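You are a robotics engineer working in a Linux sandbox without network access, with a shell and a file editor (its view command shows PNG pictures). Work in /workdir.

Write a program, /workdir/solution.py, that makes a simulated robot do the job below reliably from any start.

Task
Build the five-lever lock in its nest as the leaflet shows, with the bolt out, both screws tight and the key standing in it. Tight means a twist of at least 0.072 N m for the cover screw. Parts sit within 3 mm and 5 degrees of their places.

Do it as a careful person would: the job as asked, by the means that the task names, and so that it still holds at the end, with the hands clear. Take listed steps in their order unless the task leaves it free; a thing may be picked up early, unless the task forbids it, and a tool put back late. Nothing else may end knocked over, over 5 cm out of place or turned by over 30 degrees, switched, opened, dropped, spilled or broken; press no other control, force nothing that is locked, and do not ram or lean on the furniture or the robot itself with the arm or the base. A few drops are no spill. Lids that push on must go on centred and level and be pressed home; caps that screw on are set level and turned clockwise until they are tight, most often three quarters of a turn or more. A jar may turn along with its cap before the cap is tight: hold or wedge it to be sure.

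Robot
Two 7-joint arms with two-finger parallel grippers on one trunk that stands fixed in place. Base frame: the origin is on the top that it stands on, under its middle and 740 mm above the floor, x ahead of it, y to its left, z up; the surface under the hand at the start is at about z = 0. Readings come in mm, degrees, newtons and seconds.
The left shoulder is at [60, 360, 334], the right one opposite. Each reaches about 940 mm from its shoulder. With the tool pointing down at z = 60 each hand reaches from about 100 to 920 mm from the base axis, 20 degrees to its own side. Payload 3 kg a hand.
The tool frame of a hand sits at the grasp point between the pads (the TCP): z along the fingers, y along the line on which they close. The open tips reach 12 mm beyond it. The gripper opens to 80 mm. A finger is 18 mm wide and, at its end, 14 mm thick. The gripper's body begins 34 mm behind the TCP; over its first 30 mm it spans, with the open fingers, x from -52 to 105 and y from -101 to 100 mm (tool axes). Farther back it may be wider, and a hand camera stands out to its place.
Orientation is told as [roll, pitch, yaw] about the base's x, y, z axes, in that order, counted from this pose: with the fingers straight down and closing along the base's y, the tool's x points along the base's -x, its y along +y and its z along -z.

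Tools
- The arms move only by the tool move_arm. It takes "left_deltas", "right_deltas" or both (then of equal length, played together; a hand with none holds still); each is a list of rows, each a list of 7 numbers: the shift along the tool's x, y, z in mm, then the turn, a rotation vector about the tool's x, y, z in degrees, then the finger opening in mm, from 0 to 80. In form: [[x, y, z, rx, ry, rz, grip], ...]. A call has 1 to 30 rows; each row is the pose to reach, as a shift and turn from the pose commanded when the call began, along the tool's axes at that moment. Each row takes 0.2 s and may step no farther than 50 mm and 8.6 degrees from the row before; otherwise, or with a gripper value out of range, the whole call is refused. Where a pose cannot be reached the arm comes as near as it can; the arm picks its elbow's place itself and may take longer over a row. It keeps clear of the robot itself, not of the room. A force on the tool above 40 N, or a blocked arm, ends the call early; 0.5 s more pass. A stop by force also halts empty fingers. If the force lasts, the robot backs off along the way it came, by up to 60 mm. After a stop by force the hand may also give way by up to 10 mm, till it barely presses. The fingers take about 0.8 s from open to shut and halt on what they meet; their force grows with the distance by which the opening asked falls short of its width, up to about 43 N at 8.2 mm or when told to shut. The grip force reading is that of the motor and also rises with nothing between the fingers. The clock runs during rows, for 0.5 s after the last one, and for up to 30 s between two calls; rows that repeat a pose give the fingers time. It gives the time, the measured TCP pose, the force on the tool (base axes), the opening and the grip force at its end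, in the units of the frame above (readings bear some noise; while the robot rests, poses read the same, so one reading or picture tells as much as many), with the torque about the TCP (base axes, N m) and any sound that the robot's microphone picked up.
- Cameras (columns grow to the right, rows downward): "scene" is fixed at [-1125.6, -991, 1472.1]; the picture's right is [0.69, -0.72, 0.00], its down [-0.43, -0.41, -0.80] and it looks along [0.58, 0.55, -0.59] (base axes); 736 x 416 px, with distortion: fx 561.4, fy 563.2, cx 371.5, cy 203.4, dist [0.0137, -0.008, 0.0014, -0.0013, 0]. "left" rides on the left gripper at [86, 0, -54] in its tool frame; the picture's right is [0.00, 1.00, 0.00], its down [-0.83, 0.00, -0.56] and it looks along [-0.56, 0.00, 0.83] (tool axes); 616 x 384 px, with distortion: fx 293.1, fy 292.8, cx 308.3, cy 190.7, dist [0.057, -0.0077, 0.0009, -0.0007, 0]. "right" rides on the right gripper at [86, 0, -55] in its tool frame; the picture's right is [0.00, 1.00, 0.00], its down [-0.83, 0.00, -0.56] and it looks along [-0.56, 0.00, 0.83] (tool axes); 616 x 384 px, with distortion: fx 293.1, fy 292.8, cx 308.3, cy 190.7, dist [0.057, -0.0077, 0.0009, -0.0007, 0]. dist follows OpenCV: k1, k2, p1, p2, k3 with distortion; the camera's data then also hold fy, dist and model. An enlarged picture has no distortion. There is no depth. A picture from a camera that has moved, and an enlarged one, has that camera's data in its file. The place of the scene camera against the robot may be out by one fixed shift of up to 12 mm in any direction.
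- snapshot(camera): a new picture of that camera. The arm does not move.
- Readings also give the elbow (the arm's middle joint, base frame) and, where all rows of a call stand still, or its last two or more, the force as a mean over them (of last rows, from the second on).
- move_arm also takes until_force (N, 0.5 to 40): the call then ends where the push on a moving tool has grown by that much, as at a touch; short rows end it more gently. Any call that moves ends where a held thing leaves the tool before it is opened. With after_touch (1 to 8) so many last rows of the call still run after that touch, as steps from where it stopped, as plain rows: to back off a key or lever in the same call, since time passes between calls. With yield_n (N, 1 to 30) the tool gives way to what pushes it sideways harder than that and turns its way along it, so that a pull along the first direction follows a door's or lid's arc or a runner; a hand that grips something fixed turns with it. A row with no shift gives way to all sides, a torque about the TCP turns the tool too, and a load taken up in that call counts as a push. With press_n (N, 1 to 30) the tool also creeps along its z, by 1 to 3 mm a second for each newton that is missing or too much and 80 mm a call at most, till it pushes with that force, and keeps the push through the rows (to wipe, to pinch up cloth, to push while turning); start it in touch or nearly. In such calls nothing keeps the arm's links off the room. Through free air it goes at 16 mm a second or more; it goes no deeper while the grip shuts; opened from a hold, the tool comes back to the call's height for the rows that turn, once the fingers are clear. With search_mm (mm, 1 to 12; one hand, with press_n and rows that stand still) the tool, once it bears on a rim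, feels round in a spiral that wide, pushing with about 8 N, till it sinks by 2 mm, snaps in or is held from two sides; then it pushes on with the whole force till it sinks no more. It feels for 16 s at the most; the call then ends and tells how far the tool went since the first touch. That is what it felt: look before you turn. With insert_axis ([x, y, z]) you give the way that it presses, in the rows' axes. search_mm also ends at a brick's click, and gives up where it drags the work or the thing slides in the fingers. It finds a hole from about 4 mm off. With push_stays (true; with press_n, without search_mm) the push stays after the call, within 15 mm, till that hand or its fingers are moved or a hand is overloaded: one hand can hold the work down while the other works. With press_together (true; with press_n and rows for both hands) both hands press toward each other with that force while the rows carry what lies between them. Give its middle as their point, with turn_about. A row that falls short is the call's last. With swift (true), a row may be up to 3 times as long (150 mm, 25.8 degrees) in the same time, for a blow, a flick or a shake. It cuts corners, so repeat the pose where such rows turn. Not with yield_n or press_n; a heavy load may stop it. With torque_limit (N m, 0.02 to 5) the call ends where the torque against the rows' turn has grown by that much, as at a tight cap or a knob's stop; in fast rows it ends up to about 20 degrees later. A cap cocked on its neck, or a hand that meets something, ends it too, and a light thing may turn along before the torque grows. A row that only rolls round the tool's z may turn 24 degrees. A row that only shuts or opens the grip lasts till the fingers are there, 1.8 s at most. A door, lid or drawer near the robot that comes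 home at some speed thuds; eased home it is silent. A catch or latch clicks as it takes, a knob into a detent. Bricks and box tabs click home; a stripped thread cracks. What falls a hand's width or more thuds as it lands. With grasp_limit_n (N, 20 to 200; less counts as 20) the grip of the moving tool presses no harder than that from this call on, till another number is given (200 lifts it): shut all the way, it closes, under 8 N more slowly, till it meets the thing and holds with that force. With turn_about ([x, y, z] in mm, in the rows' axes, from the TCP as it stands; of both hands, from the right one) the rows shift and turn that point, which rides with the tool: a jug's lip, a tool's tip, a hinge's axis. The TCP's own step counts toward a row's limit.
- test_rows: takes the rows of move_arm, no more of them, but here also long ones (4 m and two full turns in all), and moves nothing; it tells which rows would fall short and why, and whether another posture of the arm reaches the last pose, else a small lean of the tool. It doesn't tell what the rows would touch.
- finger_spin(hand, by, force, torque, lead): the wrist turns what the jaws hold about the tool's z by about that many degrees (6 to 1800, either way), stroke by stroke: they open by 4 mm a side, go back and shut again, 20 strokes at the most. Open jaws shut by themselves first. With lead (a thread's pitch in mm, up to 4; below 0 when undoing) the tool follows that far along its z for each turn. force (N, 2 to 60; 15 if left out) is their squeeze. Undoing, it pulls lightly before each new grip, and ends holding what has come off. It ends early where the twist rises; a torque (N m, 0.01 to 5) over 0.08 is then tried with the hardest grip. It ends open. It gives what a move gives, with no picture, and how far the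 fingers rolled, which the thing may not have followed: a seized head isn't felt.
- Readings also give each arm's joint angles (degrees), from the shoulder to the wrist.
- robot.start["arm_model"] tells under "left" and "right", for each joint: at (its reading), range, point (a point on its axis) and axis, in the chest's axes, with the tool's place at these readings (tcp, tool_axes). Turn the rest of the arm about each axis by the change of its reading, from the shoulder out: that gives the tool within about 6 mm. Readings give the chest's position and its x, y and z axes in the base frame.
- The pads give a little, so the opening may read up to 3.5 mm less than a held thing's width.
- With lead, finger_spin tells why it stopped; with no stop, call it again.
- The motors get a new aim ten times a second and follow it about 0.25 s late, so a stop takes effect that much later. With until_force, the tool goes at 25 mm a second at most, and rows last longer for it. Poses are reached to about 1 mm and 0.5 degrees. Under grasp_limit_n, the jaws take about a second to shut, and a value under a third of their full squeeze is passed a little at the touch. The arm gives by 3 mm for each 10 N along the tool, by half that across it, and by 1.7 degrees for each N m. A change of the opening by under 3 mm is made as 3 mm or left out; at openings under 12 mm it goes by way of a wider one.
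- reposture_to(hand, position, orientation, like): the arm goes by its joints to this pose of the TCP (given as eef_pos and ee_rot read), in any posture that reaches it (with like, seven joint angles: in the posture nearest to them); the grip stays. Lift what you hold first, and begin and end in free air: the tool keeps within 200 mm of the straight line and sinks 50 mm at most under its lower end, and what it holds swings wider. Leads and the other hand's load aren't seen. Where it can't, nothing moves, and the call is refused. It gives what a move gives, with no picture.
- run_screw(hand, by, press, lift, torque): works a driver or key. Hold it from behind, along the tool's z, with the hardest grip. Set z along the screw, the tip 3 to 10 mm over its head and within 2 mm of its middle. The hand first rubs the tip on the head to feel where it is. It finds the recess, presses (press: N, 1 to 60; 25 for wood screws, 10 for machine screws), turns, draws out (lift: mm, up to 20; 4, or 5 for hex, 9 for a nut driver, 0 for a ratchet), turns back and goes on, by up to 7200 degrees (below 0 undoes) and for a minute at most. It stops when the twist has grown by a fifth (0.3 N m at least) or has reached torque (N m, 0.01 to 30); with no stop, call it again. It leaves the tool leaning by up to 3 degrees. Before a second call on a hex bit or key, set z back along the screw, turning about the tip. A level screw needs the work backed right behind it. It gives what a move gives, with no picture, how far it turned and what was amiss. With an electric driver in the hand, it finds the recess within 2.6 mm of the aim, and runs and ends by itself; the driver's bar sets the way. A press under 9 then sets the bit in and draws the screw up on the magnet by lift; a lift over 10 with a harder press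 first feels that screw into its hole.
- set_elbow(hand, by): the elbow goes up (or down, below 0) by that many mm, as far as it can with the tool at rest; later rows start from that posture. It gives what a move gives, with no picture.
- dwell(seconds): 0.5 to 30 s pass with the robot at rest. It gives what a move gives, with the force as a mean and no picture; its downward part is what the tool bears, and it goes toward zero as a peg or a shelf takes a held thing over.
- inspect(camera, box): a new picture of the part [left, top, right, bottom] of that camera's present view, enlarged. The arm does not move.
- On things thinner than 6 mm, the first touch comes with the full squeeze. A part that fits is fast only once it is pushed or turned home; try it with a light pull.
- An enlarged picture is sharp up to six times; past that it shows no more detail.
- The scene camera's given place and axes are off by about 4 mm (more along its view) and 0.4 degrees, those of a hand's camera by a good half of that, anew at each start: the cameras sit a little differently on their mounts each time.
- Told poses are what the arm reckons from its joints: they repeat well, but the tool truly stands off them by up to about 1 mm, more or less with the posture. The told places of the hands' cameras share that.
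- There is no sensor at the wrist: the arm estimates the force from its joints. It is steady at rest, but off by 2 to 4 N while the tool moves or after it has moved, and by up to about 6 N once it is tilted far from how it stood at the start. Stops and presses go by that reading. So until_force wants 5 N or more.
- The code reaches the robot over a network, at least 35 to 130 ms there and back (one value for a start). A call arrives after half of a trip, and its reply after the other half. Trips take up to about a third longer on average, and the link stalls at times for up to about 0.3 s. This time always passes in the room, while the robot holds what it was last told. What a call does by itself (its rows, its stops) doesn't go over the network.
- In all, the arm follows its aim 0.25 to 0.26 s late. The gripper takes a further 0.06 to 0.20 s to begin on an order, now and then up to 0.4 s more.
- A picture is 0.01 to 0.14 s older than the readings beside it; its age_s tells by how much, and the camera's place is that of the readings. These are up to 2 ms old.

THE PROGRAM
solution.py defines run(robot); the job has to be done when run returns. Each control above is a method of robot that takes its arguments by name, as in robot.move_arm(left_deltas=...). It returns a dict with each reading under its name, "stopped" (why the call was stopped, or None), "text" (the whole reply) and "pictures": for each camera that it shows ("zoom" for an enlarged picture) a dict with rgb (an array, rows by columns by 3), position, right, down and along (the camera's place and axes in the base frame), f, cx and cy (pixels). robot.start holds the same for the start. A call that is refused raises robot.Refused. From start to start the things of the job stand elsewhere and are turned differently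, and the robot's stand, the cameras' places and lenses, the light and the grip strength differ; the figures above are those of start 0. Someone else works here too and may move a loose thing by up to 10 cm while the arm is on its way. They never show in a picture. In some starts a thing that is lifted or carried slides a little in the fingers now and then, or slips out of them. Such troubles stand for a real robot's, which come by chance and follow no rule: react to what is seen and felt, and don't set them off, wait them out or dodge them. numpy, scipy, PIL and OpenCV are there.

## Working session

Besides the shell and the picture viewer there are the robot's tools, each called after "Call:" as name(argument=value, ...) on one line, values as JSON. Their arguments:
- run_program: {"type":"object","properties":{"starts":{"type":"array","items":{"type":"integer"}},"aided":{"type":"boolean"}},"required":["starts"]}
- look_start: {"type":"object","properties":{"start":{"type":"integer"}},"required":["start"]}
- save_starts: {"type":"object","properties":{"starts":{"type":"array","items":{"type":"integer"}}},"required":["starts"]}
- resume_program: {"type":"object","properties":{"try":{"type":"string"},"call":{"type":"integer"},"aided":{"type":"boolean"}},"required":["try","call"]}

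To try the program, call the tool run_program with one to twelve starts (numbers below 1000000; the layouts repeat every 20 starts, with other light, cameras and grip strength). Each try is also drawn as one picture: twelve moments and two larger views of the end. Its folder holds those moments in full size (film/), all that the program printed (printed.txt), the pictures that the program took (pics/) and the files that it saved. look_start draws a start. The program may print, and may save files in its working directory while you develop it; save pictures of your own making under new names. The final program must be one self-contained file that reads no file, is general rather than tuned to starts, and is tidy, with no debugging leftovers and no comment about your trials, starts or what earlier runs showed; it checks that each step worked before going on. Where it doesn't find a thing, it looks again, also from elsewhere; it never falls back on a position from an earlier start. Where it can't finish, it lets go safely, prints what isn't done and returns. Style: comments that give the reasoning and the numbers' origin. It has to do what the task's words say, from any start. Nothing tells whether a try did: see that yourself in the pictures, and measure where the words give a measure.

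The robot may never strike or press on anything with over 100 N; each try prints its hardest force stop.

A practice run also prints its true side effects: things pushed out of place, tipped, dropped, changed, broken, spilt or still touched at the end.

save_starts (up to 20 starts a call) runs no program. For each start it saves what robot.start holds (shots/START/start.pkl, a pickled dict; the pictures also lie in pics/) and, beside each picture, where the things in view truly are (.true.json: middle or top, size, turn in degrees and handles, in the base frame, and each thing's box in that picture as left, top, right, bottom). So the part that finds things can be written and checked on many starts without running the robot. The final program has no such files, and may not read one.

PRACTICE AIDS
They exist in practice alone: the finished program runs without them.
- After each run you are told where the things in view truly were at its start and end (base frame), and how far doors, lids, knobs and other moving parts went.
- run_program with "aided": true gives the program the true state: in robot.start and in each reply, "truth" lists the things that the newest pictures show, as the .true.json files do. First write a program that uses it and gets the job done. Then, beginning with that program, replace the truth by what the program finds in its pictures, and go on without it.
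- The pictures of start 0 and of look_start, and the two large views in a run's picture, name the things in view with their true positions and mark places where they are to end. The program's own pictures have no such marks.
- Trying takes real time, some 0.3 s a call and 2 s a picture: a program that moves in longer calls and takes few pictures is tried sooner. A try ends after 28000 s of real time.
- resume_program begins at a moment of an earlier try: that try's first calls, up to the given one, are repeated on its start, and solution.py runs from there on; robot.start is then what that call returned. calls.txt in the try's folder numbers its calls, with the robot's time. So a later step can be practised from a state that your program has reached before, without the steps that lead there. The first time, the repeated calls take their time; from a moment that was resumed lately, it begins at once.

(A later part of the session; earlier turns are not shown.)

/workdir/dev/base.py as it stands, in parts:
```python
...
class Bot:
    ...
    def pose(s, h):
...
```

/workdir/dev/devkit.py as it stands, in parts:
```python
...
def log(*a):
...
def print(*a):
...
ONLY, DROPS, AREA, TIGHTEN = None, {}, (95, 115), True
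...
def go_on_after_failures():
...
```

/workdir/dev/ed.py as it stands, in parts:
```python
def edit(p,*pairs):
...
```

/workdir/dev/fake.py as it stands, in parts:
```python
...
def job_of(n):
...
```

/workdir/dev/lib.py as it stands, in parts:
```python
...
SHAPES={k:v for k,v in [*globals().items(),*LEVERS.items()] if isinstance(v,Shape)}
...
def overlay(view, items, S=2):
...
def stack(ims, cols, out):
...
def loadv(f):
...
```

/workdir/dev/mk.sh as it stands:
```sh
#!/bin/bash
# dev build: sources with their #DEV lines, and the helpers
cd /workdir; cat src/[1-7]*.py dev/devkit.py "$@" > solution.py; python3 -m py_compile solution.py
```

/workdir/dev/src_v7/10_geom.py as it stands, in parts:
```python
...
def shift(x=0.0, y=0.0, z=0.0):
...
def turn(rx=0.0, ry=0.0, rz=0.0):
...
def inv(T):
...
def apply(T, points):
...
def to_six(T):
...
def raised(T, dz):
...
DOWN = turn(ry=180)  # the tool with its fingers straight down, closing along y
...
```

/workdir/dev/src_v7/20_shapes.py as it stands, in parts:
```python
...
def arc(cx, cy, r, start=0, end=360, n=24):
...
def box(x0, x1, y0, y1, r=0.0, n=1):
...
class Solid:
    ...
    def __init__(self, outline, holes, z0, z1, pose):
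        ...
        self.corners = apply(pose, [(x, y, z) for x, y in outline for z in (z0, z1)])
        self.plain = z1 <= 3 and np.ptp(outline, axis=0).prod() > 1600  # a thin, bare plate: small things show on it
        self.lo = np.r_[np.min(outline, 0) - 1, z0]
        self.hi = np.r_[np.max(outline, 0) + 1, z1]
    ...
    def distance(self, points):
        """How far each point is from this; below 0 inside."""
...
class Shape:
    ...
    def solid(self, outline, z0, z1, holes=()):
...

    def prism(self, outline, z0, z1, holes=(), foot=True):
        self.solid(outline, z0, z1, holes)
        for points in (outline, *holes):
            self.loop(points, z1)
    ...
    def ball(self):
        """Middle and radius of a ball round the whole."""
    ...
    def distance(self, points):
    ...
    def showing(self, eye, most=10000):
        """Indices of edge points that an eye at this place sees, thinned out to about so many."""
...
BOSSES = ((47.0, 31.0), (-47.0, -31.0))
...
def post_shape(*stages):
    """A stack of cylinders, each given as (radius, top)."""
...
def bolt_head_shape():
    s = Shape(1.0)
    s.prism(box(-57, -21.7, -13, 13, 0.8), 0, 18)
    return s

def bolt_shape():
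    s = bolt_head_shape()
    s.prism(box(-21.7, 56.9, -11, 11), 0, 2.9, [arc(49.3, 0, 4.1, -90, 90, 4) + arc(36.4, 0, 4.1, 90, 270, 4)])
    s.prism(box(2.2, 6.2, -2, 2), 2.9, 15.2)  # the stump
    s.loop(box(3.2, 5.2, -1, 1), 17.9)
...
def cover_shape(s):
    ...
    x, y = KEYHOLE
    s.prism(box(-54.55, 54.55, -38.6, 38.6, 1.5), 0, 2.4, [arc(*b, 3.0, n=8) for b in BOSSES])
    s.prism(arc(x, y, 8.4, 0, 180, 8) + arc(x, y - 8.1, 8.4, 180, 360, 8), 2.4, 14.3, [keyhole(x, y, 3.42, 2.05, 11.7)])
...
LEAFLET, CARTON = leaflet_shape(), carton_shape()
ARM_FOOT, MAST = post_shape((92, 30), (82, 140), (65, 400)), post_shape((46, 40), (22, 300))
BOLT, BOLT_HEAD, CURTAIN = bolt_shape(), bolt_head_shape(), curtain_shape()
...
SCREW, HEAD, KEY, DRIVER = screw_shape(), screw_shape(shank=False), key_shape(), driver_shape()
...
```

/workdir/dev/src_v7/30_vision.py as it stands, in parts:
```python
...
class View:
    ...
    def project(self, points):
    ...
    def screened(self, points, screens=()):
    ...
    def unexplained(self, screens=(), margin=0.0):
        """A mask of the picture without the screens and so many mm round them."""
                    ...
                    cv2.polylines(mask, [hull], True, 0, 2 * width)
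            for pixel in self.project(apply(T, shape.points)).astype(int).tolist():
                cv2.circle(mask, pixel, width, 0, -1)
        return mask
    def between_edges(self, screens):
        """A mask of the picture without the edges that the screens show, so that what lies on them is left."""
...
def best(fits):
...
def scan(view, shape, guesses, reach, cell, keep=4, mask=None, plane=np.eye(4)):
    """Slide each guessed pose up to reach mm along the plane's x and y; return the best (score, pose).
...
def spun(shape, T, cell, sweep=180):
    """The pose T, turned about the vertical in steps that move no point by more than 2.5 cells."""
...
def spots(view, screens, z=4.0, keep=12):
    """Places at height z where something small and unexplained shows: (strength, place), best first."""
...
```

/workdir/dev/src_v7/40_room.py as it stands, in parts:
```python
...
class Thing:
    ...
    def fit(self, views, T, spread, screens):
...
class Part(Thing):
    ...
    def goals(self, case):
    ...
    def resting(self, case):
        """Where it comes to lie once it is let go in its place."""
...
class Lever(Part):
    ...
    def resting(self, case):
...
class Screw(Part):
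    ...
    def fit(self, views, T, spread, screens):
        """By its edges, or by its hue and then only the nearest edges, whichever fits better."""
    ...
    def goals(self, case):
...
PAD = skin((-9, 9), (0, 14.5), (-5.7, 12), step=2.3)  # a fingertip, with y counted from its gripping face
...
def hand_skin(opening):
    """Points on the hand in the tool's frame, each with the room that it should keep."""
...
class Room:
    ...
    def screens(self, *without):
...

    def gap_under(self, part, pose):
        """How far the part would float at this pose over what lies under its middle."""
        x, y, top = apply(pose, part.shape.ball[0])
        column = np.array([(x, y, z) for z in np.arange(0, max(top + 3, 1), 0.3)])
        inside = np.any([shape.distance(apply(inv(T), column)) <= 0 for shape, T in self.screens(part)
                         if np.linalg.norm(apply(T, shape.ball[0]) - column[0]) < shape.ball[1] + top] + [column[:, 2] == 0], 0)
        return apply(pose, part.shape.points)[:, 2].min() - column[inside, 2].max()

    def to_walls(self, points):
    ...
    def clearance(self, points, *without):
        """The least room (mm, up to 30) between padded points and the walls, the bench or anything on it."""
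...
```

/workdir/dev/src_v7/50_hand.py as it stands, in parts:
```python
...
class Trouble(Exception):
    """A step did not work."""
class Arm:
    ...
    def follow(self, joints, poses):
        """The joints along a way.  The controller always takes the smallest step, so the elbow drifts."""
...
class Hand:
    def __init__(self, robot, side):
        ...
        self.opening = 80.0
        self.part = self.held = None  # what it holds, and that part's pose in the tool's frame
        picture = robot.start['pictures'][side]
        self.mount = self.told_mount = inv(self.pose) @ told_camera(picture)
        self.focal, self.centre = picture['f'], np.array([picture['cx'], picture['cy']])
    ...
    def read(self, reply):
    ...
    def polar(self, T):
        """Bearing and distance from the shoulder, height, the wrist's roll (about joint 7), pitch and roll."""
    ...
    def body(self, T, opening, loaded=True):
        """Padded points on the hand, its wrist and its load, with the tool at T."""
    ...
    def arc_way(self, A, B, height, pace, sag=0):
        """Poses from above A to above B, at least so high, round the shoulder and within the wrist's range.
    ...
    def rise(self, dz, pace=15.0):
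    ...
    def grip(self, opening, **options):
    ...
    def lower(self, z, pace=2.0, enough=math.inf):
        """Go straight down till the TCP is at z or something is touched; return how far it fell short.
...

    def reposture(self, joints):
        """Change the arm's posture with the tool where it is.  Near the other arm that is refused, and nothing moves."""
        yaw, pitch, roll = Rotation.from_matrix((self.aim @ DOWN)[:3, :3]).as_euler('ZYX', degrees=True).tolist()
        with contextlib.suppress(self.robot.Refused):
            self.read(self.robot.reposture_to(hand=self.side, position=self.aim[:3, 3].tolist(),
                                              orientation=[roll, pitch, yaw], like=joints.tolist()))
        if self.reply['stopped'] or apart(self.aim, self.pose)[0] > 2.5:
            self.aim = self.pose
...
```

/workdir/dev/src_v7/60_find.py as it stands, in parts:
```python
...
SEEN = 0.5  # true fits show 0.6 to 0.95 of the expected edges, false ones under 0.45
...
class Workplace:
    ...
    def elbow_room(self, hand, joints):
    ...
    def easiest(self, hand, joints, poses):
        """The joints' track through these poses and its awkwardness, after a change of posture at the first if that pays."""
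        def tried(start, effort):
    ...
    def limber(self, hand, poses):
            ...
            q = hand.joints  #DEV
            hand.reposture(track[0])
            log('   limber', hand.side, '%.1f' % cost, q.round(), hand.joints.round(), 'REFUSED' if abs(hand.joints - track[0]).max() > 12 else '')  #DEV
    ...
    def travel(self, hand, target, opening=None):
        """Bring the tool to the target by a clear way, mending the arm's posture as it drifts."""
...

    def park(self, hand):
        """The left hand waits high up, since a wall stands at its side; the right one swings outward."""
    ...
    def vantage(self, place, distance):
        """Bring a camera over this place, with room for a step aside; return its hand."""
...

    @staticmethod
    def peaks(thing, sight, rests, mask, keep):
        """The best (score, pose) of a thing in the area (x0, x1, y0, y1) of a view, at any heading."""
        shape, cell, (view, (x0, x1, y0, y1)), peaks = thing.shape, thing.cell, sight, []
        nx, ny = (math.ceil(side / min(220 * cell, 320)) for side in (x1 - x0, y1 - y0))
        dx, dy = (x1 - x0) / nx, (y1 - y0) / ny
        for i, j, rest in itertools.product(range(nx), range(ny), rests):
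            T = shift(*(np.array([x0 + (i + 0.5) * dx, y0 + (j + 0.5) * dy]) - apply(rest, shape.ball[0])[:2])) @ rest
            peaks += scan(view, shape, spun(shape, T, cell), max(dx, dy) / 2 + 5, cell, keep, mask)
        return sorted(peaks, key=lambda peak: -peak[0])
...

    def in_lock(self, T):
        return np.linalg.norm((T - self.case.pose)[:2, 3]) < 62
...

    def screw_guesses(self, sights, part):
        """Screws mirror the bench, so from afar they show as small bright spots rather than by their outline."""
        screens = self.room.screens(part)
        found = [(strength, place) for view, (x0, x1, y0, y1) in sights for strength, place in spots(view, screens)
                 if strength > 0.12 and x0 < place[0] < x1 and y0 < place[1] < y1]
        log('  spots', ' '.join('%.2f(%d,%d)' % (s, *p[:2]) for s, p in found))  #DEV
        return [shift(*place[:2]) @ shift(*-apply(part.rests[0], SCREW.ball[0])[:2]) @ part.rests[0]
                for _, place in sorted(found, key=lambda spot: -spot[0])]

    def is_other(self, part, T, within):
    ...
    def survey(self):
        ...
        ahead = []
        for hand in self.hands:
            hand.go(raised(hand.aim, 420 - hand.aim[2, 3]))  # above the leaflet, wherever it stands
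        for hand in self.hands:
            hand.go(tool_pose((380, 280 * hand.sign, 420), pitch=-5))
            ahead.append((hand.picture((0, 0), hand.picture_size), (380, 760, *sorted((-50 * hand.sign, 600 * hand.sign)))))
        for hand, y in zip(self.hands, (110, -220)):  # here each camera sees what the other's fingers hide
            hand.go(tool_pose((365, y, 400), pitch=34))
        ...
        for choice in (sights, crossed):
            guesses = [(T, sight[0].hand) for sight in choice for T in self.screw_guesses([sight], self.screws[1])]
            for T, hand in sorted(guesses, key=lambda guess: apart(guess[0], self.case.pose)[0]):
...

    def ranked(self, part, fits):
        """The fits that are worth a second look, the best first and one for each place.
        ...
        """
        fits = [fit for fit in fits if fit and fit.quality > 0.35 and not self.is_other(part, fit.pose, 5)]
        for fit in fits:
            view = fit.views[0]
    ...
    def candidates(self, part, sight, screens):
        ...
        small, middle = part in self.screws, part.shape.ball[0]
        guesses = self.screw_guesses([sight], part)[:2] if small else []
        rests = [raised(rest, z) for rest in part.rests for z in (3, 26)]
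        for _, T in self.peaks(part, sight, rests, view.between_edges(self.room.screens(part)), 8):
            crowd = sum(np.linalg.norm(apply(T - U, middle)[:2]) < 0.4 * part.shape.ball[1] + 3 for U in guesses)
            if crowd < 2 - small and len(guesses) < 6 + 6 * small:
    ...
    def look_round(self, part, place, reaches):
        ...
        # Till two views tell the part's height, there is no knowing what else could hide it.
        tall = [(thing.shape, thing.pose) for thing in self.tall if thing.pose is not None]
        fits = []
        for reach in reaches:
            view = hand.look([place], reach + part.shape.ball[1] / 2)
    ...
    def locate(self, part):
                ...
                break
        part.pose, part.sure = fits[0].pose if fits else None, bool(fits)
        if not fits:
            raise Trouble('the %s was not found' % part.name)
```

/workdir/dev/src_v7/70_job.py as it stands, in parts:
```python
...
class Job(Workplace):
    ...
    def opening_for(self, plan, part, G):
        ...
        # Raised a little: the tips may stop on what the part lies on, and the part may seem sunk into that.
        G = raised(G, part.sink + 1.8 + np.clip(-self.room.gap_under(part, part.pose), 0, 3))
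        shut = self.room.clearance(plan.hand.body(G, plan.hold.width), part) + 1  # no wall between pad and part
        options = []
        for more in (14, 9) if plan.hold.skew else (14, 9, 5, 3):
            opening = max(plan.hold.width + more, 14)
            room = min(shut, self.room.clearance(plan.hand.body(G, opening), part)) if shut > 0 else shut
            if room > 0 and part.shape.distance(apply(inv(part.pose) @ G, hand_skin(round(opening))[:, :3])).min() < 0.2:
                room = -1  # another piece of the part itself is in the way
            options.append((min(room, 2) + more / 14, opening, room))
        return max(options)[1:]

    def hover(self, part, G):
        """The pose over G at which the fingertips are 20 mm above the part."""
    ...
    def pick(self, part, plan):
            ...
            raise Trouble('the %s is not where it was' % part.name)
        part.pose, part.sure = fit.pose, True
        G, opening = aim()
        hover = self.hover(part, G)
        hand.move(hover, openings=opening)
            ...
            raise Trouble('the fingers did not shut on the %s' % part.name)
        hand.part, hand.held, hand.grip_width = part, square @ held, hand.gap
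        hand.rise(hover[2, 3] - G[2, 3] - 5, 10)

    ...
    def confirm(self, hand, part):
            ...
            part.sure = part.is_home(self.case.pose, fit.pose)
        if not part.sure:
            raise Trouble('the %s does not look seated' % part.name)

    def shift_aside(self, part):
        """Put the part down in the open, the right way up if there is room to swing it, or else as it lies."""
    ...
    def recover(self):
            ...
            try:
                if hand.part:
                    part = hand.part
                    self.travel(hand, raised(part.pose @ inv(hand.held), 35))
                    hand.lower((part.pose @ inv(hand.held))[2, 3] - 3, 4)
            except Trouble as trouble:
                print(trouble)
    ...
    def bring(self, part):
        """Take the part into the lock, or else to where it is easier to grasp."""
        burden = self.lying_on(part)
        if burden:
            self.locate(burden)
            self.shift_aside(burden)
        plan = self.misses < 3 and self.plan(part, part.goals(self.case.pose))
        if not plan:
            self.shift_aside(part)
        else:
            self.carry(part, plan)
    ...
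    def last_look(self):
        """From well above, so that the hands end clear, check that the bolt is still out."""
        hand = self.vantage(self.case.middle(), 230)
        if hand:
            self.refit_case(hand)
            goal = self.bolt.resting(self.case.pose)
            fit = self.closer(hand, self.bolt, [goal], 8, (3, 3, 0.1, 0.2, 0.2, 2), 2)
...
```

```bash
cd /workdir; python3 - <<'E'
import glob,re
for f in sorted(glob.glob('runs/0[3-5]*/log.txt')):
    L=open(f).read().split('\n'); 
    for i,l in enumerate(L):
        if 'slipped out' in l:
            name=l.split('the ')[1].split(' slipped')[0]
            after=next((x for x in L[i:] if 'stereo' in x and name.replace(' ','_') in x),'')
            case=next((x for x in L if '001_case' in x),'')
            g=lambda s:[float(v) for v in re.findall(r'-?\d+\.?\d*',s.split('[')[1].split(']')[0])] if '[' in s else None
            a,c=g(after),g(case)
            print(f.split('/')[1],name, ('rel %4d %4d z %4.1f  rot %4d %4d %4d'%(a[0]-c[0],a[1]-c[1],a[2],*a[3:])) if a and c else '?', 'TILT' if 'TILTED' in after else '')
E
```

```text
039_start3 green lever rel   26  371 z 12.7  rot    0    0   19 
039_start3 blue lever rel    6  311 z 17.4  rot   -1  -16   15 TILT
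040_start2 green lever rel   28  365 z 11.6  rot    0    0   -1 
040_start2 screw 1 rel   75 -153 z  3.5  rot  -45   67   56 
041_start25 screw 1 rel   31  -52 z 38.6  rot    0    7  -84 TILT
041_start37 curtain rel  101  -15 z  1.5  rot    0    0  -83 
045_start25 bolt rel   11   10 z 10.4  rot    0    0  -89 
046_start103 screw 1 rel    4 -126 z  4.5  rot    7   76   -9 
047_start124 red lever rel   29  165 z 13.9  rot    0    0   -5 
047_start129 blue lever rel   54  136 z  5.5  rot   20   16   35 TILT
049_start128 screw 1 rel  -14  -70 z 14.8  rot   39   69  -49 
049_start134 red lever rel  -21  -25 z 14.9  rot    0    0  -84 
049_start140 blue lever rel   29  308 z 12.1  rot    0    0   -1 
049_start144 screw 2 rel   86 -198 z -1.9  rot    0    0    0 TILT
050_start133 screw 1 rel   -5 -435 z  5.1  rot  -19   75   24 
050_start135 screw 1 rel  -59 -113 z  6.5  rot  -24   74   31 
050_start135 screw 1 rel  -51 -107 z  5.0  rot  -30   72   37 
051_start137 bolt rel  101   50 z -1.4  rot    0    0 -118 
051_start137 white lever rel  -16   75 z  9.3  rot   -8   -3  -31 TILT
051_start137 key rel  -24 -383 z 46.7  rot    7  -12  -89 TILT
056_start154 green lever rel   11  -33 z 16.5  rot    0    0  -88 
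056_start156 green lever rel   64  321 z  3.6  rot  -11   17    0 TILT
056_start157 green lever rel   37  304 z 13.1  rot    0    0  -12 
056_start158 bolt rel -113 -106 z  1.3  rot    0    0   -7 
```

```bash
cd /workdir; cat dev/ed.py; cat > /tmp/e1.py <<'E'
exec(open('dev/ed.py').read())
edit('20_shapes.py',
("""        self.plain = z1 <= 3 and np.ptp(outline, axis=0).prod() > 1600  # a thin, bare plate: small things show on it
""","""        self.plain = False  # whether its top is bare, so that small things show on it
"""),
("""    def prism(self, outline, z0, z1, holes=(), foot=True):
        self.solid(outline, z0, z1, holes)
""","""    def prism(self, outline, z0, z1, holes=(), foot=True, plain=False):
        self.solid(outline, z0, z1, holes)
        self.solids[-1].plain = plain
"""),
("    s.prism(box(-57, -21.7, -13, 13, 0.8), 0, 18)\n","    s.prism(box(-57, -21.7, -13, 13, 0.8), 0, 18, plain=True)\n"),
("""    s.prism(box(-21.7, 56.9, -11, 11), 0, 2.9, [arc(49.3, 0, 4.1, -90, 90, 4) + arc(36.4, 0, 4.1, 90, 270, 4)])
""","""    slot = arc(49.3, 0, 4.1, -90, 90, 4) + arc(36.4, 0, 4.1, 90, 270, 4)
    s.prism(box(-21.7, 56.9, -11, 11), 0, 2.9, [slot], plain=True)
"""),
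("[arc(*b, 3.0, n=8) for b in BOSSES])","[arc(*b, 3.0, n=8) for b in BOSSES], plain=True)"),
("post_shape((92, 30), (82, 140), (65, 400))","post_shape((106, 15), (92, 30), (82, 140), (65, 400))"),
)
edit('30_vision.py',
("""            for pixel in self.project(apply(T, shape.points)).astype(int).tolist():
""","""            for pixel in self.project(apply(T, shape.points[shape.showing(apply(inv(T), self.eye[:3, 3]))])).astype(int).tolist():
"""),
)
edit('40_room.py',
("""    def gap_under(self, part, pose):
        \"\"\"How far the part would float at this pose over what lies under its middle.\"\"\"
        x, y, top = apply(pose, part.shape.ball[0])
        column = np.array([(x, y, z) for z in np.arange(0, max(top + 3, 1), 0.3)])
        inside = np.any([shape.distance(apply(inv(T), column)) <= 0 for shape, T in self.screens(part)
                         if np.linalg.norm(apply(T, shape.ball[0]) - column[0]) < shape.ball[1] + top] + [column[:, 2] == 0], 0)
        return apply(pose, part.shape.points)[:, 2].min() - column[inside, 2].max()
""","""    def first_hit(self, top, bottom, *without):
        \"\"\"Where the line from a point down to another on the bench first meets something.\"\"\"
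        line = np.linspace(top, bottom, 2 + int(abs(top[2]) / 0.3))
        inside = [shape.distance(apply(inv(T), line)) <= 0 for shape, T in self.screens(*without)
                  if np.linalg.norm(apply(T, shape.ball[0]) - top) < shape.ball[1] + math.dist(top, bottom)]
        return line[np.any([*inside, line[:, 2] == bottom[2]], 0).argmax()]

    def gap_under(self, part, pose):
        \"\"\"How far the part would float at this pose over what lies under its middle.\"\"\"
        x, y, z = apply(pose, part.shape.ball[0])
        return apply(pose, part.shape.points)[:, 2].min() - self.first_hit((x, y, max(z + 3, 1)), (x, y, 0), part)[2]
"""),
)
edit('60_find.py',
("""        found = [(strength, place) for view, (x0, x1, y0, y1) in sights for strength, place in spots(view, screens)
                 if strength > 0.12 and x0 < place[0] < x1 and y0 < place[1] < y1]
        log('  spots', ' '.join('%.2f(%d,%d)' % (s, *p[:2]) for s, p in found))  #DEV
        return [shift(*place[:2]) @ shift(*-apply(part.rests[0], SCREW.ball[0])[:2]) @ part.rests[0]
                for _, place in sorted(found, key=lambda spot: -spot[0])]
""","""        (view, (x0, x1, y0, y1)), guesses = sight, []
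        for strength, (x, y, z) in spots(view, self.room.screens(part)):
            if strength > 0.12 and x0 < x < x1 and y0 < y < y1:  # it may lie on another part
                ray = view.eye[:3, 3] - (x, y, z)
                place = self.room.first_hit((x, y, 0) + 36 * ray / ray[2], (x, y, 0), part)
                guesses.append(shift(*place) @ shift(*-apply(part.rests[0], SCREW.ball[0])[:2]) @ part.rests[0])
                log('  spot %.2f' % strength, place)  #DEV
        return guesses
"""),
("""    def screw_guesses(self, sights, part):""","""    def screw_guesses(self, sight, part):"""),
("""        screens = self.room.screens(part)
        (view, (x0""","""        (view, (x0"""),
("self.screw_guesses([sight], self.screws[1])","self.screw_guesses(sight, self.screws[1])"),
("self.screw_guesses([sight], part)[:2]","self.screw_guesses(sight, part)[:2]"),
("""        fits = [fit for fit in fits if fit and fit.quality > 0.35 and not self.is_other(part, fit.pose, 5)]
""","""        fits = [fit for fit in fits if fit and fit.quality > 0.35 and not self.is_other(part, fit.pose, 5) and not self.pictured(part, fit)]
"""),
("""    def ranked(self, part, fits):""","""    def pictured(self, part, fit):
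        \"\"\"Whether a fit has a tall thing behind it, such as the leaflet, which shows all the parts.\"\"\"
        middle, view = apply(fit.pose, part.shape.ball[0]), fit.views[0]
        ray = middle - view.eye[:3, 3]
        return view.screened((middle + ray * (5 - middle[2]) / ray[2])[None], Room(self.tall).screens())[0]

    def ranked(self, part, fits):"""),
("""        tall = [(thing.shape, thing.pose) for thing in self.tall if thing.pose is not None]
        fits = []
""","""        tall, fits = Room(self.tall).screens(), []
"""),
("""        for _, T in self.peaks(part, sight, rests, view.between_edges(self.room.screens(part)), 8):
""","""        mask = view.between_edges(self.room.screens(part)) & view.unexplained(screens)
        for _, T in self.peaks(part, sight, rests, mask, 8):
"""),
("""    def park(self, hand):""","""    def unwind(self, hand):
        \"\"\"Bring an arm that can't rise at ease, as when its wrist has flipped over, back to its usual posture.\"\"\"
        usual = np.array([-hand.sign * hand.polar(hand.aim)[0], -20, 0, 140, 0, 60, -45])
        goal = hand.arm.place(usual)[0]
        if self.easiest(hand, hand.joints, [hand.aim, *hand.arc_way(hand.aim, goal, goal[2, 3], 40)])[0] < 2.5:
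            return
        for dz in range(0, 151, 30):
            swing = np.linspace(hand.arm.follow(hand.joints, [hand.aim, raised(hand.aim, dz)])[-1], usual, 16)
            if all(self.room.clearance(hand.body(hand.arm.place(q)[0], hand.opening)) > 22 and self.elbow_room(hand, q) > 0 for q in swing):
                q = hand.joints  #DEV
                hand.rise(dz, 30)
                hand.reposture(usual, goal)
                log('   unwind', hand.side, dz, q.round(), hand.joints.round())  #DEV
                return

    def park(self, hand):"""),
)
edit('50_hand.py',
("""    def reposture(self, joints):
        \"\"\"Change the arm's posture with the tool where it is.  Near the other arm that is refused, and nothing moves.\"\"\"
        yaw, pitch, roll = Rotation.from_matrix((self.aim @ DOWN)[:3, :3]).as_euler('ZYX', degrees=True).tolist()
        with contextlib.suppress(self.robot.Refused):
            self.read(self.robot.reposture_to(hand=self.side, position=self.aim[:3, 3].tolist(),
                                              orientation=[roll, pitch, yaw], like=joints.tolist()))
""","""    def reposture(self, joints, T):
        \"\"\"Go by the joints to the pose T in this posture.  Near the other arm that is refused, and nothing moves.\"\"\"
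        yaw, pitch, roll = Rotation.from_matrix((T @ DOWN)[:3, :3]).as_euler('ZYX', degrees=True).tolist()
        with contextlib.suppress(self.robot.Refused):
            self.read(self.robot.reposture_to(hand=self.side, position=T[:3, 3].tolist(),
                                              orientation=[roll, pitch, yaw], like=joints.tolist()))
            self.aim = T
"""),
("""        self.part = self.held = None  # what it holds, and that part's pose in the tool's frame
""","""        self.part = self.held = None  # what it holds, and that part's pose in the tool's frame
        self.took = self.grip_width = None  # the tool's pose and the jaws' opening when it took that
"""),
)
edit('60_find.py',("hand.reposture(track[0])","hand.reposture(track[0], hand.aim)"))
edit('70_job.py',
("        hand.part, hand.held, hand.grip_width = part, square @ held, hand.gap\n","        hand.part, hand.held, hand.took, hand.grip_width = part, square @ held, hand.pose, hand.gap\n"),
("""                if hand.part:
                    part = hand.part
                    self.travel(hand, raised(part.pose @ inv(hand.held), 35))
                    hand.lower((part.pose @ inv(hand.held))[2, 3] - 3, 4)
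""","""                if hand.part:
                    self.travel(hand, raised(hand.took, 35))
                    hand.lower(hand.took[2, 3] - 2, 4)
"""),
("""        burden = self.lying_on(part)
        if burden:
            self.locate(burden)
            self.shift_aside(burden)
        plan = self.misses < 3 and self.plan(part, part.goals(self.case.pose))
        if not plan:
            self.shift_aside(part)
""","""        burden = self.lying_on(part)
        plan = not burden and self.misses < 3 and self.plan(part, part.goals(self.case.pose))
        if burden and not burden.sure:
            self.locate(burden)
        elif not plan:
            self.shift_aside(burden or part)
"""),
("""            try:
                if not part.sure:
                    self.locate(part)
""","""            try:
                for hand in self.hands:
                    self.unwind(hand)
                if not part.sure:
                    self.locate(part)
"""),
("""        hand = self.vantage(self.case.middle(), 230)
        if hand:
            self.refit_case(hand)
""","""        for hand in self.hands:
            self.unwind(hand)
        hand = self.vantage(self.case.middle(), 230)
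        if hand:
            self.refit_case(hand)
"""),
)
E
python3 /tmp/e1.py; dev/mk.sh; cat > /tmp/t.py <<'E'
exec(open('/workdir/dev/fake.py').read())
job=job_of(13)
v=loadv('/workdir/runs/056_start153/007_panorama.pkl')
class T_: 
    def __init__(s,shape,pose): s.shape,s.pose=shape,pose
job.room.things=[T_(SHAPES[n],T) for n,T in v.poses if n and n!='SCREW']
print([n for n,_ in v.poses])
job.screw_guesses((v,(20,600,-360,560)),job.screws[1])
v=loadv('/workdir/runs/056_start153/066_round_screw_2.pkl')
job.room.things=[T_(*s) for s in v.scr]
job.screw_guesses((v,(20,600,-360,560)),job.screws[1])
for side,q in (('left',[29,11,-1,157,-85,-26,26]),):
    h=job.left; h.joints=np.array(q,float); h.aim=h.pose=h.arm.place(h.joints)[0]; h.opening=31
    job=job_of(14); h=job.left; h.joints=np.array(q,float); h.aim=h.pose=h.arm.place(h.joints)[0]; h.opening=31
    job.key.pose=job.key.resting(job.case.pose)
    h.rise=lambda *a: print('rise',a); h.reposture=lambda q,T: print(q,to_six(T@DOWN))
    print(h.aim[:3,3]); t=time.time(); job.unwind(h); job.unwind(job.right); print(time.time()-t)
E
OPENBLAS_NUM_THREADS=1 python3 /tmp/t.py
```

```text
def edit(p,*pairs):
    s=open('/workdir/src/'+p).read()
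    for a,b in pairs:
        assert s.count(a)==1,(p,a,s.count(a))
        s=s.replace(a,b)
    open('/workdir/src/'+p,'w').write(s)
def cut(p,a,b,new):
    """replace from a up to (not including) b"""
    s=open('/workdir/src/'+p).read()
    assert s.count(a)==1,(p,a,s.count(a))
    i=s.index(a); j=s.index(b,i+1) if b else len(s)
    open('/workdir/src/'+p,'w').write(s[:i]+new+s[j:])
['LEAFLET', 'CARTON', 'MAST', 'ARM_FOOT', 'ARM_FOOT', 'NEST', 'CASE', 'RACK', 'BLOCK', 'DRIVER', 'BOLT', 'red', 'green', 'white', 'blue', 'black', 'CURTAIN', 'COVER', 'SCREW', 'KEY']
  spot 0.27 [ 242.51 -348.6     0.  ]
  spot 0.26 [264.12 -29.37  17.85]
  spot 0.14 [271.39 -44.54  17.85]
  spot 0.13 [419.33 114.6    0.  ]
[287.28  48.16 128.14]
rise (0, 30)
[ 53.91 -20.     0.   140.     0.    60.   -45.  ] [314.08  11.53 331.58   0.04   0.02 -98.93]
   unwind left 0 [ 29.  11.  -1. 157. -85. -26.  26.] [ 29.  11.  -1. 157. -85. -26.  26.]
0.13309931755065918
```

```bash
cd /workdir; cat > /tmp/e2.py <<'E'
exec(open('dev/ed.py').read())
edit('70_job.py',
("""        G = raised(G, part.sink + 1.8 + np.clip(-self.room.gap_under(part, part.pose), 0, 3))
        shut = self.room.clearance(plan.hand.body(G, plan.hold.width), part) + 1  # no wall between pad and part
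""","""        high = raised(G, part.sink + 1.8 + np.clip(-self.room.gap_under(part, part.pose), 0, 3))
        shut = self.room.clearance(plan.hand.body(high, plan.hold.width), part) + 1  # no wall between pad and part
"""),
("""            room = min(shut, self.room.clearance(plan.hand.body(G, opening), part)) if shut > 0 else shut
            if room > 0 and part.shape.distance(apply(inv(part.pose) @ G, hand_skin(round(opening))[:, :3])).min() < 0.2:
                room = -1  # another piece of the part itself is in the way
""","""            room = min(shut, self.room.clearance(plan.hand.body(high, opening), part)) if shut > 0 else shut
            if room > 0 and part.shape.distance(apply(inv(part.pose) @ high, hand_skin(round(opening))[:, :3])).min() < 0.2:
                room = -1  # another piece of the part itself is in the way
            if room > 0 and any(self.takes_too(other, G, opening) for other in self.beneath(part)):
                room = -1
"""),
("""    def hover(self, part, G):""","""    @staticmethod
    def takes_too(other, G, opening):
        \"\"\"Whether the jaws would also shut on this lever under the one at G; not if a fingertip comes down on it.\"\"\"
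        pad, aside = apply(G, PAD[PAD[:, 1] == 0]), np.arange(-opening / 2 - 14, opening / 2 + 14)
        tips = pad[pad[:, 2] < pad[:, 2].min() + 0.5].mean(0) + aside[:, None] * G[:3, 1]
        on = np.abs(aside[other.shape.distance(apply(inv(other.pose), tips)) < 1])
        return len(on) > 0 and on.max() < opening / 2 + 2.5

    def hover(self, part, G):"""),
("""        part.pose, part.sure = fit.pose, True
        G, opening = aim()
""","""        self.accept(part, fit)
        G, opening = aim()
"""),
)
edit('60_find.py',
("""    def in_lock(self, T):""","""    def beneath(self, part):
        \"\"\"The levers that this lever lies on.\"\"\"
        points = apply(part.pose, part.shape.points[::5]) - 2 * Z
        return [other for other in self.levers if part in self.levers and other is not part and other.pose is not None
                and other.shape.distance(apply(inv(other.pose), points)).min() < 1]

    def accept(self, part, fit):
        \"\"\"Note where a part is, and with the same pictures also the loose levers under it.\"\"\"
        part.pose, part.sure = fit.pose, True
        for other in set(self.beneath(part)) - self.done:
            screens = self.room.screens(other)
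            mask = fit.views[-1].between_edges([(part.shape, part.pose)])
            peaks = scan(fit.views[-1], other.shape, spun(other.shape, other.pose, 0.6, 15), 12, 0.6, 5, mask)
            under = best(other.fit(fit.views, T, (2, 2, 0.5, 0.2, 0.2, 3), screens) for T in [other.pose] + [T for _, T in peaks])
            keep(fit.views[-1], other.name + ' under', under, screens, 'change %s' % to_six(inv(other.pose) @ under.pose))  #DEV
            if under.quality > SEEN:
                other.pose = under.pose

    def in_lock(self, T):"""),
("""        part.pose, part.sure = fits[0].pose if fits else None, bool(fits)
        if not fits:
            raise Trouble('the %s was not found' % part.name)
""","""        if not fits:
            part.pose, part.sure = None, False
            raise Trouble('the %s was not found' % part.name)
        self.accept(part, fits[0])
"""),
)
E
python3 /tmp/e2.py; dev/mk.sh; cat > /tmp/t.py <<'E'
exec(open('/workdir/dev/fake.py').read())
def keep(view,name,fit,screens,note=''): 
    print(name,'q %.2f'%fit.quality,to_six(fit.pose),note); ims.append(overlay(view,[(fit.shape,fit.pose,(0,255,0),screens)],1))
ims=[]
job=job_of(17)
g,b=job.levers[1],job.levers[3]
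for a,c in (('027_green_lever','028_green_lever_stereo'),('029_green_lever','030_green_lever_stereo')):
    vs=[loadv('/workdir/runs/056_start157/%s.pkl'%n) for n in (a,c)]
    b.pose=[T for s,T in vs[1].scr if s is b.shape][0]
    print('blue before',to_six(b.pose))
    T=vs[1].poses[0][1]
    if a.startswith('027'): T=raised(T,1.3)
    job.accept(g,types.SimpleNamespace(pose=T,views=vs))
    t=time.time()
    for plan,G,P in itertools.islice(job.plans(g,g.goals(job.case.pose)),4):
        print(plan.hand.side,plan.hold.point,plan.pitch,'%.1f'%plan.cost,job.opening_for(plan,g,G))
    print(time.time()-t)
stack(ims,2,'/tmp/m.png')
E
OPENBLAS_NUM_THREADS=1 python3 /tmp/t.py
```

```text
blue before [331.71 256.8   12.01   0.01   0.01  -0.38]
blue lever under q 0.80 [333.21 256.55  11.07  -0.02   0.03  -0.35] change [ 1.51 -0.24 -0.94 -0.03  0.02  0.03]
left (-47, 0, 1) 20 3.1 (29, np.float64(3.602804854458128))
right (-47, 0, 1) 0 3.9 (33, np.float64(3.597669117398464))
right (-47, 0, 1) -10 4.5 (29, np.float64(3.604428500970929))
right (-47, 0, 1) -20 5.1 (29, np.float64(3.602804854458128))
0.790557861328125
blue before [331.71 256.8   12.01   0.01   0.01  -0.38]
blue lever under q 0.95 [332.27 256.34  12.68   0.06  -0.09  -0.61] change [ 0.56 -0.46  0.67  0.05 -0.1  -0.23]
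left (-47, 0, 1) 20 3.8 (29, np.float64(2.3260506447576894))
right (-47, 0, 1) 0 4.6 (33, np.float64(2.3185986284666242))
right (-47, 0, 1) -10 5.2 (29, np.float64(2.320827758483233))
right (-47, 0, 1) -20 5.8 (29, np.float64(2.3260506447576894))
0.850940465927124
```

View /tmp/m.png

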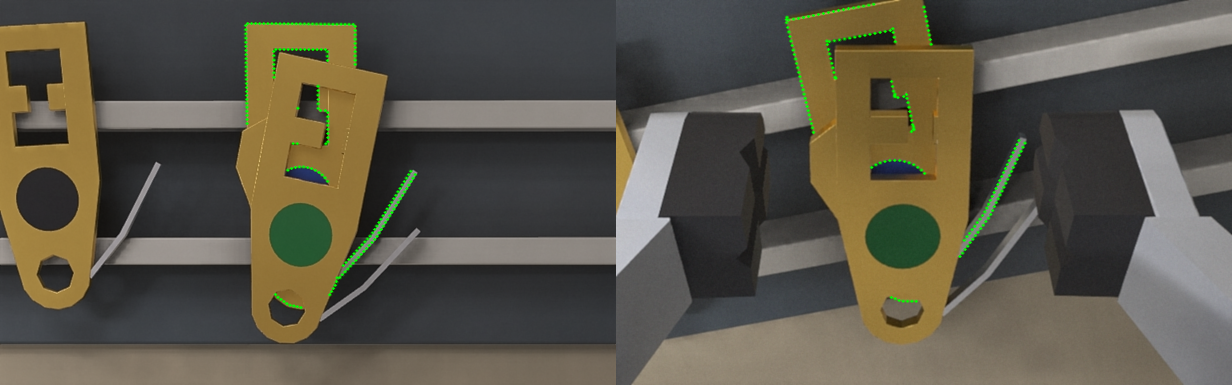

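```bash
cd /workdir; cat > dev/d4.py <<'E'
TRIES=8; ONLY=['bolt','lever']
_pd=set()
def practice_drop(job, part, plan):
    """practice only: let a lever fall on another"""
    hand=plan.hand
    if part not in job.levers or part in _pd or not job.in_lock(plan.goal): return
    _pd.add(part)
    if _rng[0] is None: _rng[0] = np.random.default_rng(int(abs(hand.mount[0, 3]) * 1e4))
    rng=_rng[0]; L={l.colour:l for l in job.levers}
    on={'red':'white','green':'blue','blue':'black'}.get(part.colour)
    if on: goal=raised(L[on].pose@shift(rng.uniform(-10,10),rng.uniform(-9,9))@shift(-25)@turn(rz=rng.uniform(-10,10))@shift(25),14)
    else:
        goal=job.refit_case(hand)@plan.goal if False else plan.goal
        a=rng.uniform(0,360); goal=raised(goal@shift(*(rng.uniform(3.5,7)*turn(rz=a)[:2,0]))@turn(rz=rng.uniform(-3,3)),job.entry(part,goal))
    T=goal@inv(hand.held)
    job.travel(hand,T)
    part.pose, part.sure, hand.part = hand.pose @ hand.held, False, None
    log('  PRACTICE DROP', part.name, on, to_six(inv(L[on].pose if on else plan.goal) @ part.pose))
    job.tried.clear()
    hand.grip(hand.gap+5)
    raise Trouble('practice drop of the %s' % part.name)
go_on_after_failures()
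E
dev/mk.sh dev/d4.py
```

```text
(no output)
```

Call:
run_program(starts=[3,4,7])

```text
start 3: the program ran to its end; ended at 585 s after 412 calls; force stops 0; side effects: none; picture: runs/057_start3/film.png
truly, at the start (base frame, mm): deadbolt middle [382.0, -194.0, 9.0], turned -128.0 degrees; red-dot lever middle [310.0, 298.0, 13.0], turned 2.0 degrees; green-dot lever middle [310.0, 468.0, 13.0], turned -3.0 degrees; white-dot lever middle [310.0, 241.0, 13.0], turned 1.0 degrees; blue-dot lever middle [310.0, 413.0, 13.0], turned -1.0 degrees; black-dot lever middle [310.0, 354.0, 13.0], turned 3.0 degrees; keyhole curtain middle [323.0, -31.0, 9.0], turned -118.0 degrees; lock cover middle [172.0, -69.0, 7.0], turned -131.0 degrees; lever key middle [266.0, -273.0, 41.0], turned -90.0 degrees; cover screw middle [205.0, 99.0, 4.0], turned -148.0 degrees; cover screw middle [292.0, -64.0, 4.0], turned 162.0 degrees; leaflet middle [536.0, 337.0, 133.0], turned -87.0 degrees; yellow screwdriver middle [577.0, -5.0, 15.0], turned -90.0 degrees; stock carton middle [650.0, -340.0, 45.0], turned -95.0 degrees; lock case middle [303.0, 98.0, 20.0], turned -90.0 degrees
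truly, at the end (base frame, mm): deadbolt middle [315.0, 113.0, 20.0], turned -90.0 degrees; red-dot lever middle [321.0, 87.0, 15.0], turned -88.0 degrees; green-dot lever middle [318.0, 87.0, 17.0], turned -86.0 degrees; white-dot lever middle [320.0, 87.0, 19.0], turned -89.0 degrees; blue-dot lever middle [321.0, 87.0, 22.0], turned -88.0 degrees; black-dot lever middle [319.0, 87.0, 24.0], turned -88.0 degrees; keyhole curtain middle [323.0, -31.0, 9.0], turned -118.0 degrees; lock cover middle [172.0, -69.0, 7.0], turned -131.0 degrees; lever key middle [266.0, -273.0, 41.0], turned -90.0 degrees; cover screw middle [205.0, 99.0, 4.0], turned -148.0 degrees; cover screw middle [292.0, -64.0, 4.0], turned 162.0 degrees; lock case middle [303.0, 98.0, 20.0], turned -90.0 degrees; yellow screwdriver middle [577.0, -5.0, 15.0], turned -90.0 degrees; leaflet middle [536.0, 337.0, 133.0], turned -87.0 degrees; white box front wall middle [353.0, -825.0, 2.0], turned to -0.0 degrees (shut 90.0, open 0.0); white box wall top middle [353.0, -795.0, 2.0], turned to -0.0 degrees (shut 90.0, open 0.0)
truly, parts that move: white box front wall turns from 90 (shut) to 0 (open) degrees: -0 at the start, -0 to -0 on the way, -0 at the end; white box wall top turns from 90 (shut) to 0 (open) degrees: -0 at the start, -0 to -0 on the way, -0 at the end
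practice drop of the red lever
practice drop of the green lever
practice drop of the white lever
the fingers met something above the white lever
the fingers met something above the white lever
the white lever needs another grasp
no hand can grasp the white lever
the white lever needs another grasp
the white lever needs another grasp
practice drop of the blue lever
practice drop of the black lever

start 4: the program ran to its end; ended at 1050 s after 531 calls; force stops 0; side effects: none; picture: runs/057_start4/film.png
truly, at the start (base frame, mm): deadbolt middle [143.0, -145.0, 9.0], turned 130.0 degrees; red-dot lever middle [310.0, 248.0, 13.0], turned 2.0 degrees; green-dot lever middle [310.0, 417.0, 13.0], turned -3.0 degrees; white-dot lever middle [307.0, 188.0, 13.0], turned -8.0 degrees; blue-dot lever middle [310.0, 363.0, 13.0], turned -1.0 degrees; black-dot lever middle [310.0, 304.0, 13.0], turned 3.0 degrees; keyhole curtain middle [242.0, -149.0, 9.0], turned 49.0 degrees; lock cover middle [415.0, -338.0, 7.0], turned 59.0 degrees; lever key middle [266.0, -323.0, 41.0], turned -90.0 degrees; leaflet middle [607.0, 198.0, 133.0], turned -85.0 degrees; yellow screwdriver middle [448.0, -125.0, 15.0], turned -89.0 degrees; stock carton middle [650.0, -390.0, 45.0], turned -95.0 degrees; lock case middle [303.0, 48.0, 20.0], turned -90.0 degrees
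truly, at the end (base frame, mm): deadbolt middle [315.0, 64.0, 20.0], turned -90.0 degrees; red-dot lever middle [321.0, 38.0, 15.0], turned -88.0 degrees; green-dot lever middle [319.0, 38.0, 17.0], turned -88.0 degrees; white-dot lever middle [309.0, 38.0, 19.0], turned -112.0 degrees; blue-dot lever middle [321.0, 38.0, 22.0], turned -88.0 degrees; black-dot lever middle [321.0, 37.0, 24.0], turned -91.0 degrees; keyhole curtain middle [242.0, -149.0, 9.0], turned 49.0 degrees; cover screw middle [250.0, -84.0, 3.0], turned -50.0 degrees; cover screw middle [386.0, -191.0, 3.0], turned -53.0 degrees; lock case middle [303.0, 48.0, 20.0], turned -90.0 degrees; yellow screwdriver middle [448.0, -125.0, 15.0], turned -89.0 degrees; leaflet middle [607.0, 198.0, 133.0], turned -85.0 degrees
truly, parts that move: white box left front ear turns from 90 (shut) to 0 (open) degrees: -0 at the start, -0 to -0 on the way, -0 at the end; white box front wall turns from 90 (shut) to 0 (open) degrees: -0 at the start, -0 to -0 on the way, -0 at the end
practice drop of the red lever
practice drop of the green lever
the green lever has slid too far in the fingers
the green lever has slid too far in the fingers
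practice drop of the white lever
no hand can grasp the white lever
no hand can grasp the white lever
no hand can grasp the white lever
no hand can grasp the white lever
no hand can grasp the white lever
no hand can grasp the white lever
no hand can grasp the white lever
GAVE UP could not put in the white lever
the blue lever is not where it was
practice drop of the blue lever
the blue lever needs another grasp
the blue lever needs another grasp
the blue lever needs another grasp
the black lever is not where it was
practice drop of the black lever

start 7: the program ran to its end; ended at 748 s after 495 calls; force stops 0; side effects: none; picture: runs/057_start7/film.png
truly, at the start (base frame, mm): deadbolt middle [225.0, -330.0, 9.0], turned -83.0 degrees; red-dot lever middle [310.0, 348.0, 13.0], turned 2.0 degrees; green-dot lever middle [310.0, 517.0, 13.0], turned -3.0 degrees; white-dot lever middle [310.0, 291.0, 13.0], turned 1.0 degrees; blue-dot lever middle [310.0, 463.0, 13.0], turned -1.0 degrees; black-dot lever middle [310.0, 404.0, 13.0], turned 3.0 degrees; keyhole curtain middle [430.0, 46.0, 9.0], turned -55.0 degrees; lock cover middle [167.0, -102.0, 7.0], turned -93.0 degrees; lever key middle [266.0, -223.0, 41.0], turned -90.0 degrees; cover screw middle [291.0, -11.0, 4.0], turned -58.0 degrees; cover screw middle [406.0, -89.0, 4.0], turned 145.0 degrees; leaflet middle [604.0, 352.0, 133.0], turned -83.0 degrees; stock carton middle [650.0, -290.0, 45.0], turned -95.0 degrees; yellow screwdriver middle [514.0, 9.0, 15.0], turned -71.0 degrees; lock case middle [303.0, 148.0, 20.0], turned -90.0 degrees
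truly, at the end (base frame, mm): deadbolt middle [316.0, 162.0, 20.0], turned -90.0 degrees; red-dot lever middle [323.0, 137.0, 15.0], turned -94.0 degrees; green-dot lever middle [321.0, 137.0, 17.0], turned -94.0 degrees; white-dot lever middle [304.0, 150.0, 20.0], turned -104.0 degrees; blue-dot lever middle [323.0, 137.0, 21.0], turned -93.0 degrees; black-dot lever middle [321.0, 137.0, 23.0], turned -91.0 degrees; keyhole curtain middle [430.0, 46.0, 9.0], turned -55.0 degrees; lock cover middle [167.0, -102.0, 7.0], turned -93.0 degrees; lever key middle [266.0, -223.0, 41.0], turned -90.0 degrees; cover screw middle [291.0, -11.0, 4.0], turned -58.0 degrees; cover screw middle [406.0, -89.0, 4.0], turned 145.0 degrees; lock case middle [303.0, 148.0, 20.0], turned -90.0 degrees; yellow screwdriver middle [514.0, 9.0, 15.0], turned -71.0 degrees; leaflet middle [604.0, 352.0, 133.0], turned -83.0 degrees; white box middle [353.0, -873.0, 2.0], turned -180.0 degrees; white box front wall middle [353.0, -775.0, 2.0], turned to -0.0 degrees (shut 90.0, open 0.0)
truly, parts that move: white box front wall turns from 90 (shut) to 0 (open) degrees: -0 at the start, -0 to -0 on the way, -0 at the end
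practice drop of the red lever
the red lever slipped out of the fingers
practice drop of the green lever
practice drop of the white lever
the fingers met something above the white lever
the fingers met something above the white lever
the white lever needs another grasp
the fingers met something above the white lever
GAVE UP could not put in the white lever
practice drop of the blue lever
practice drop of the black lever
```

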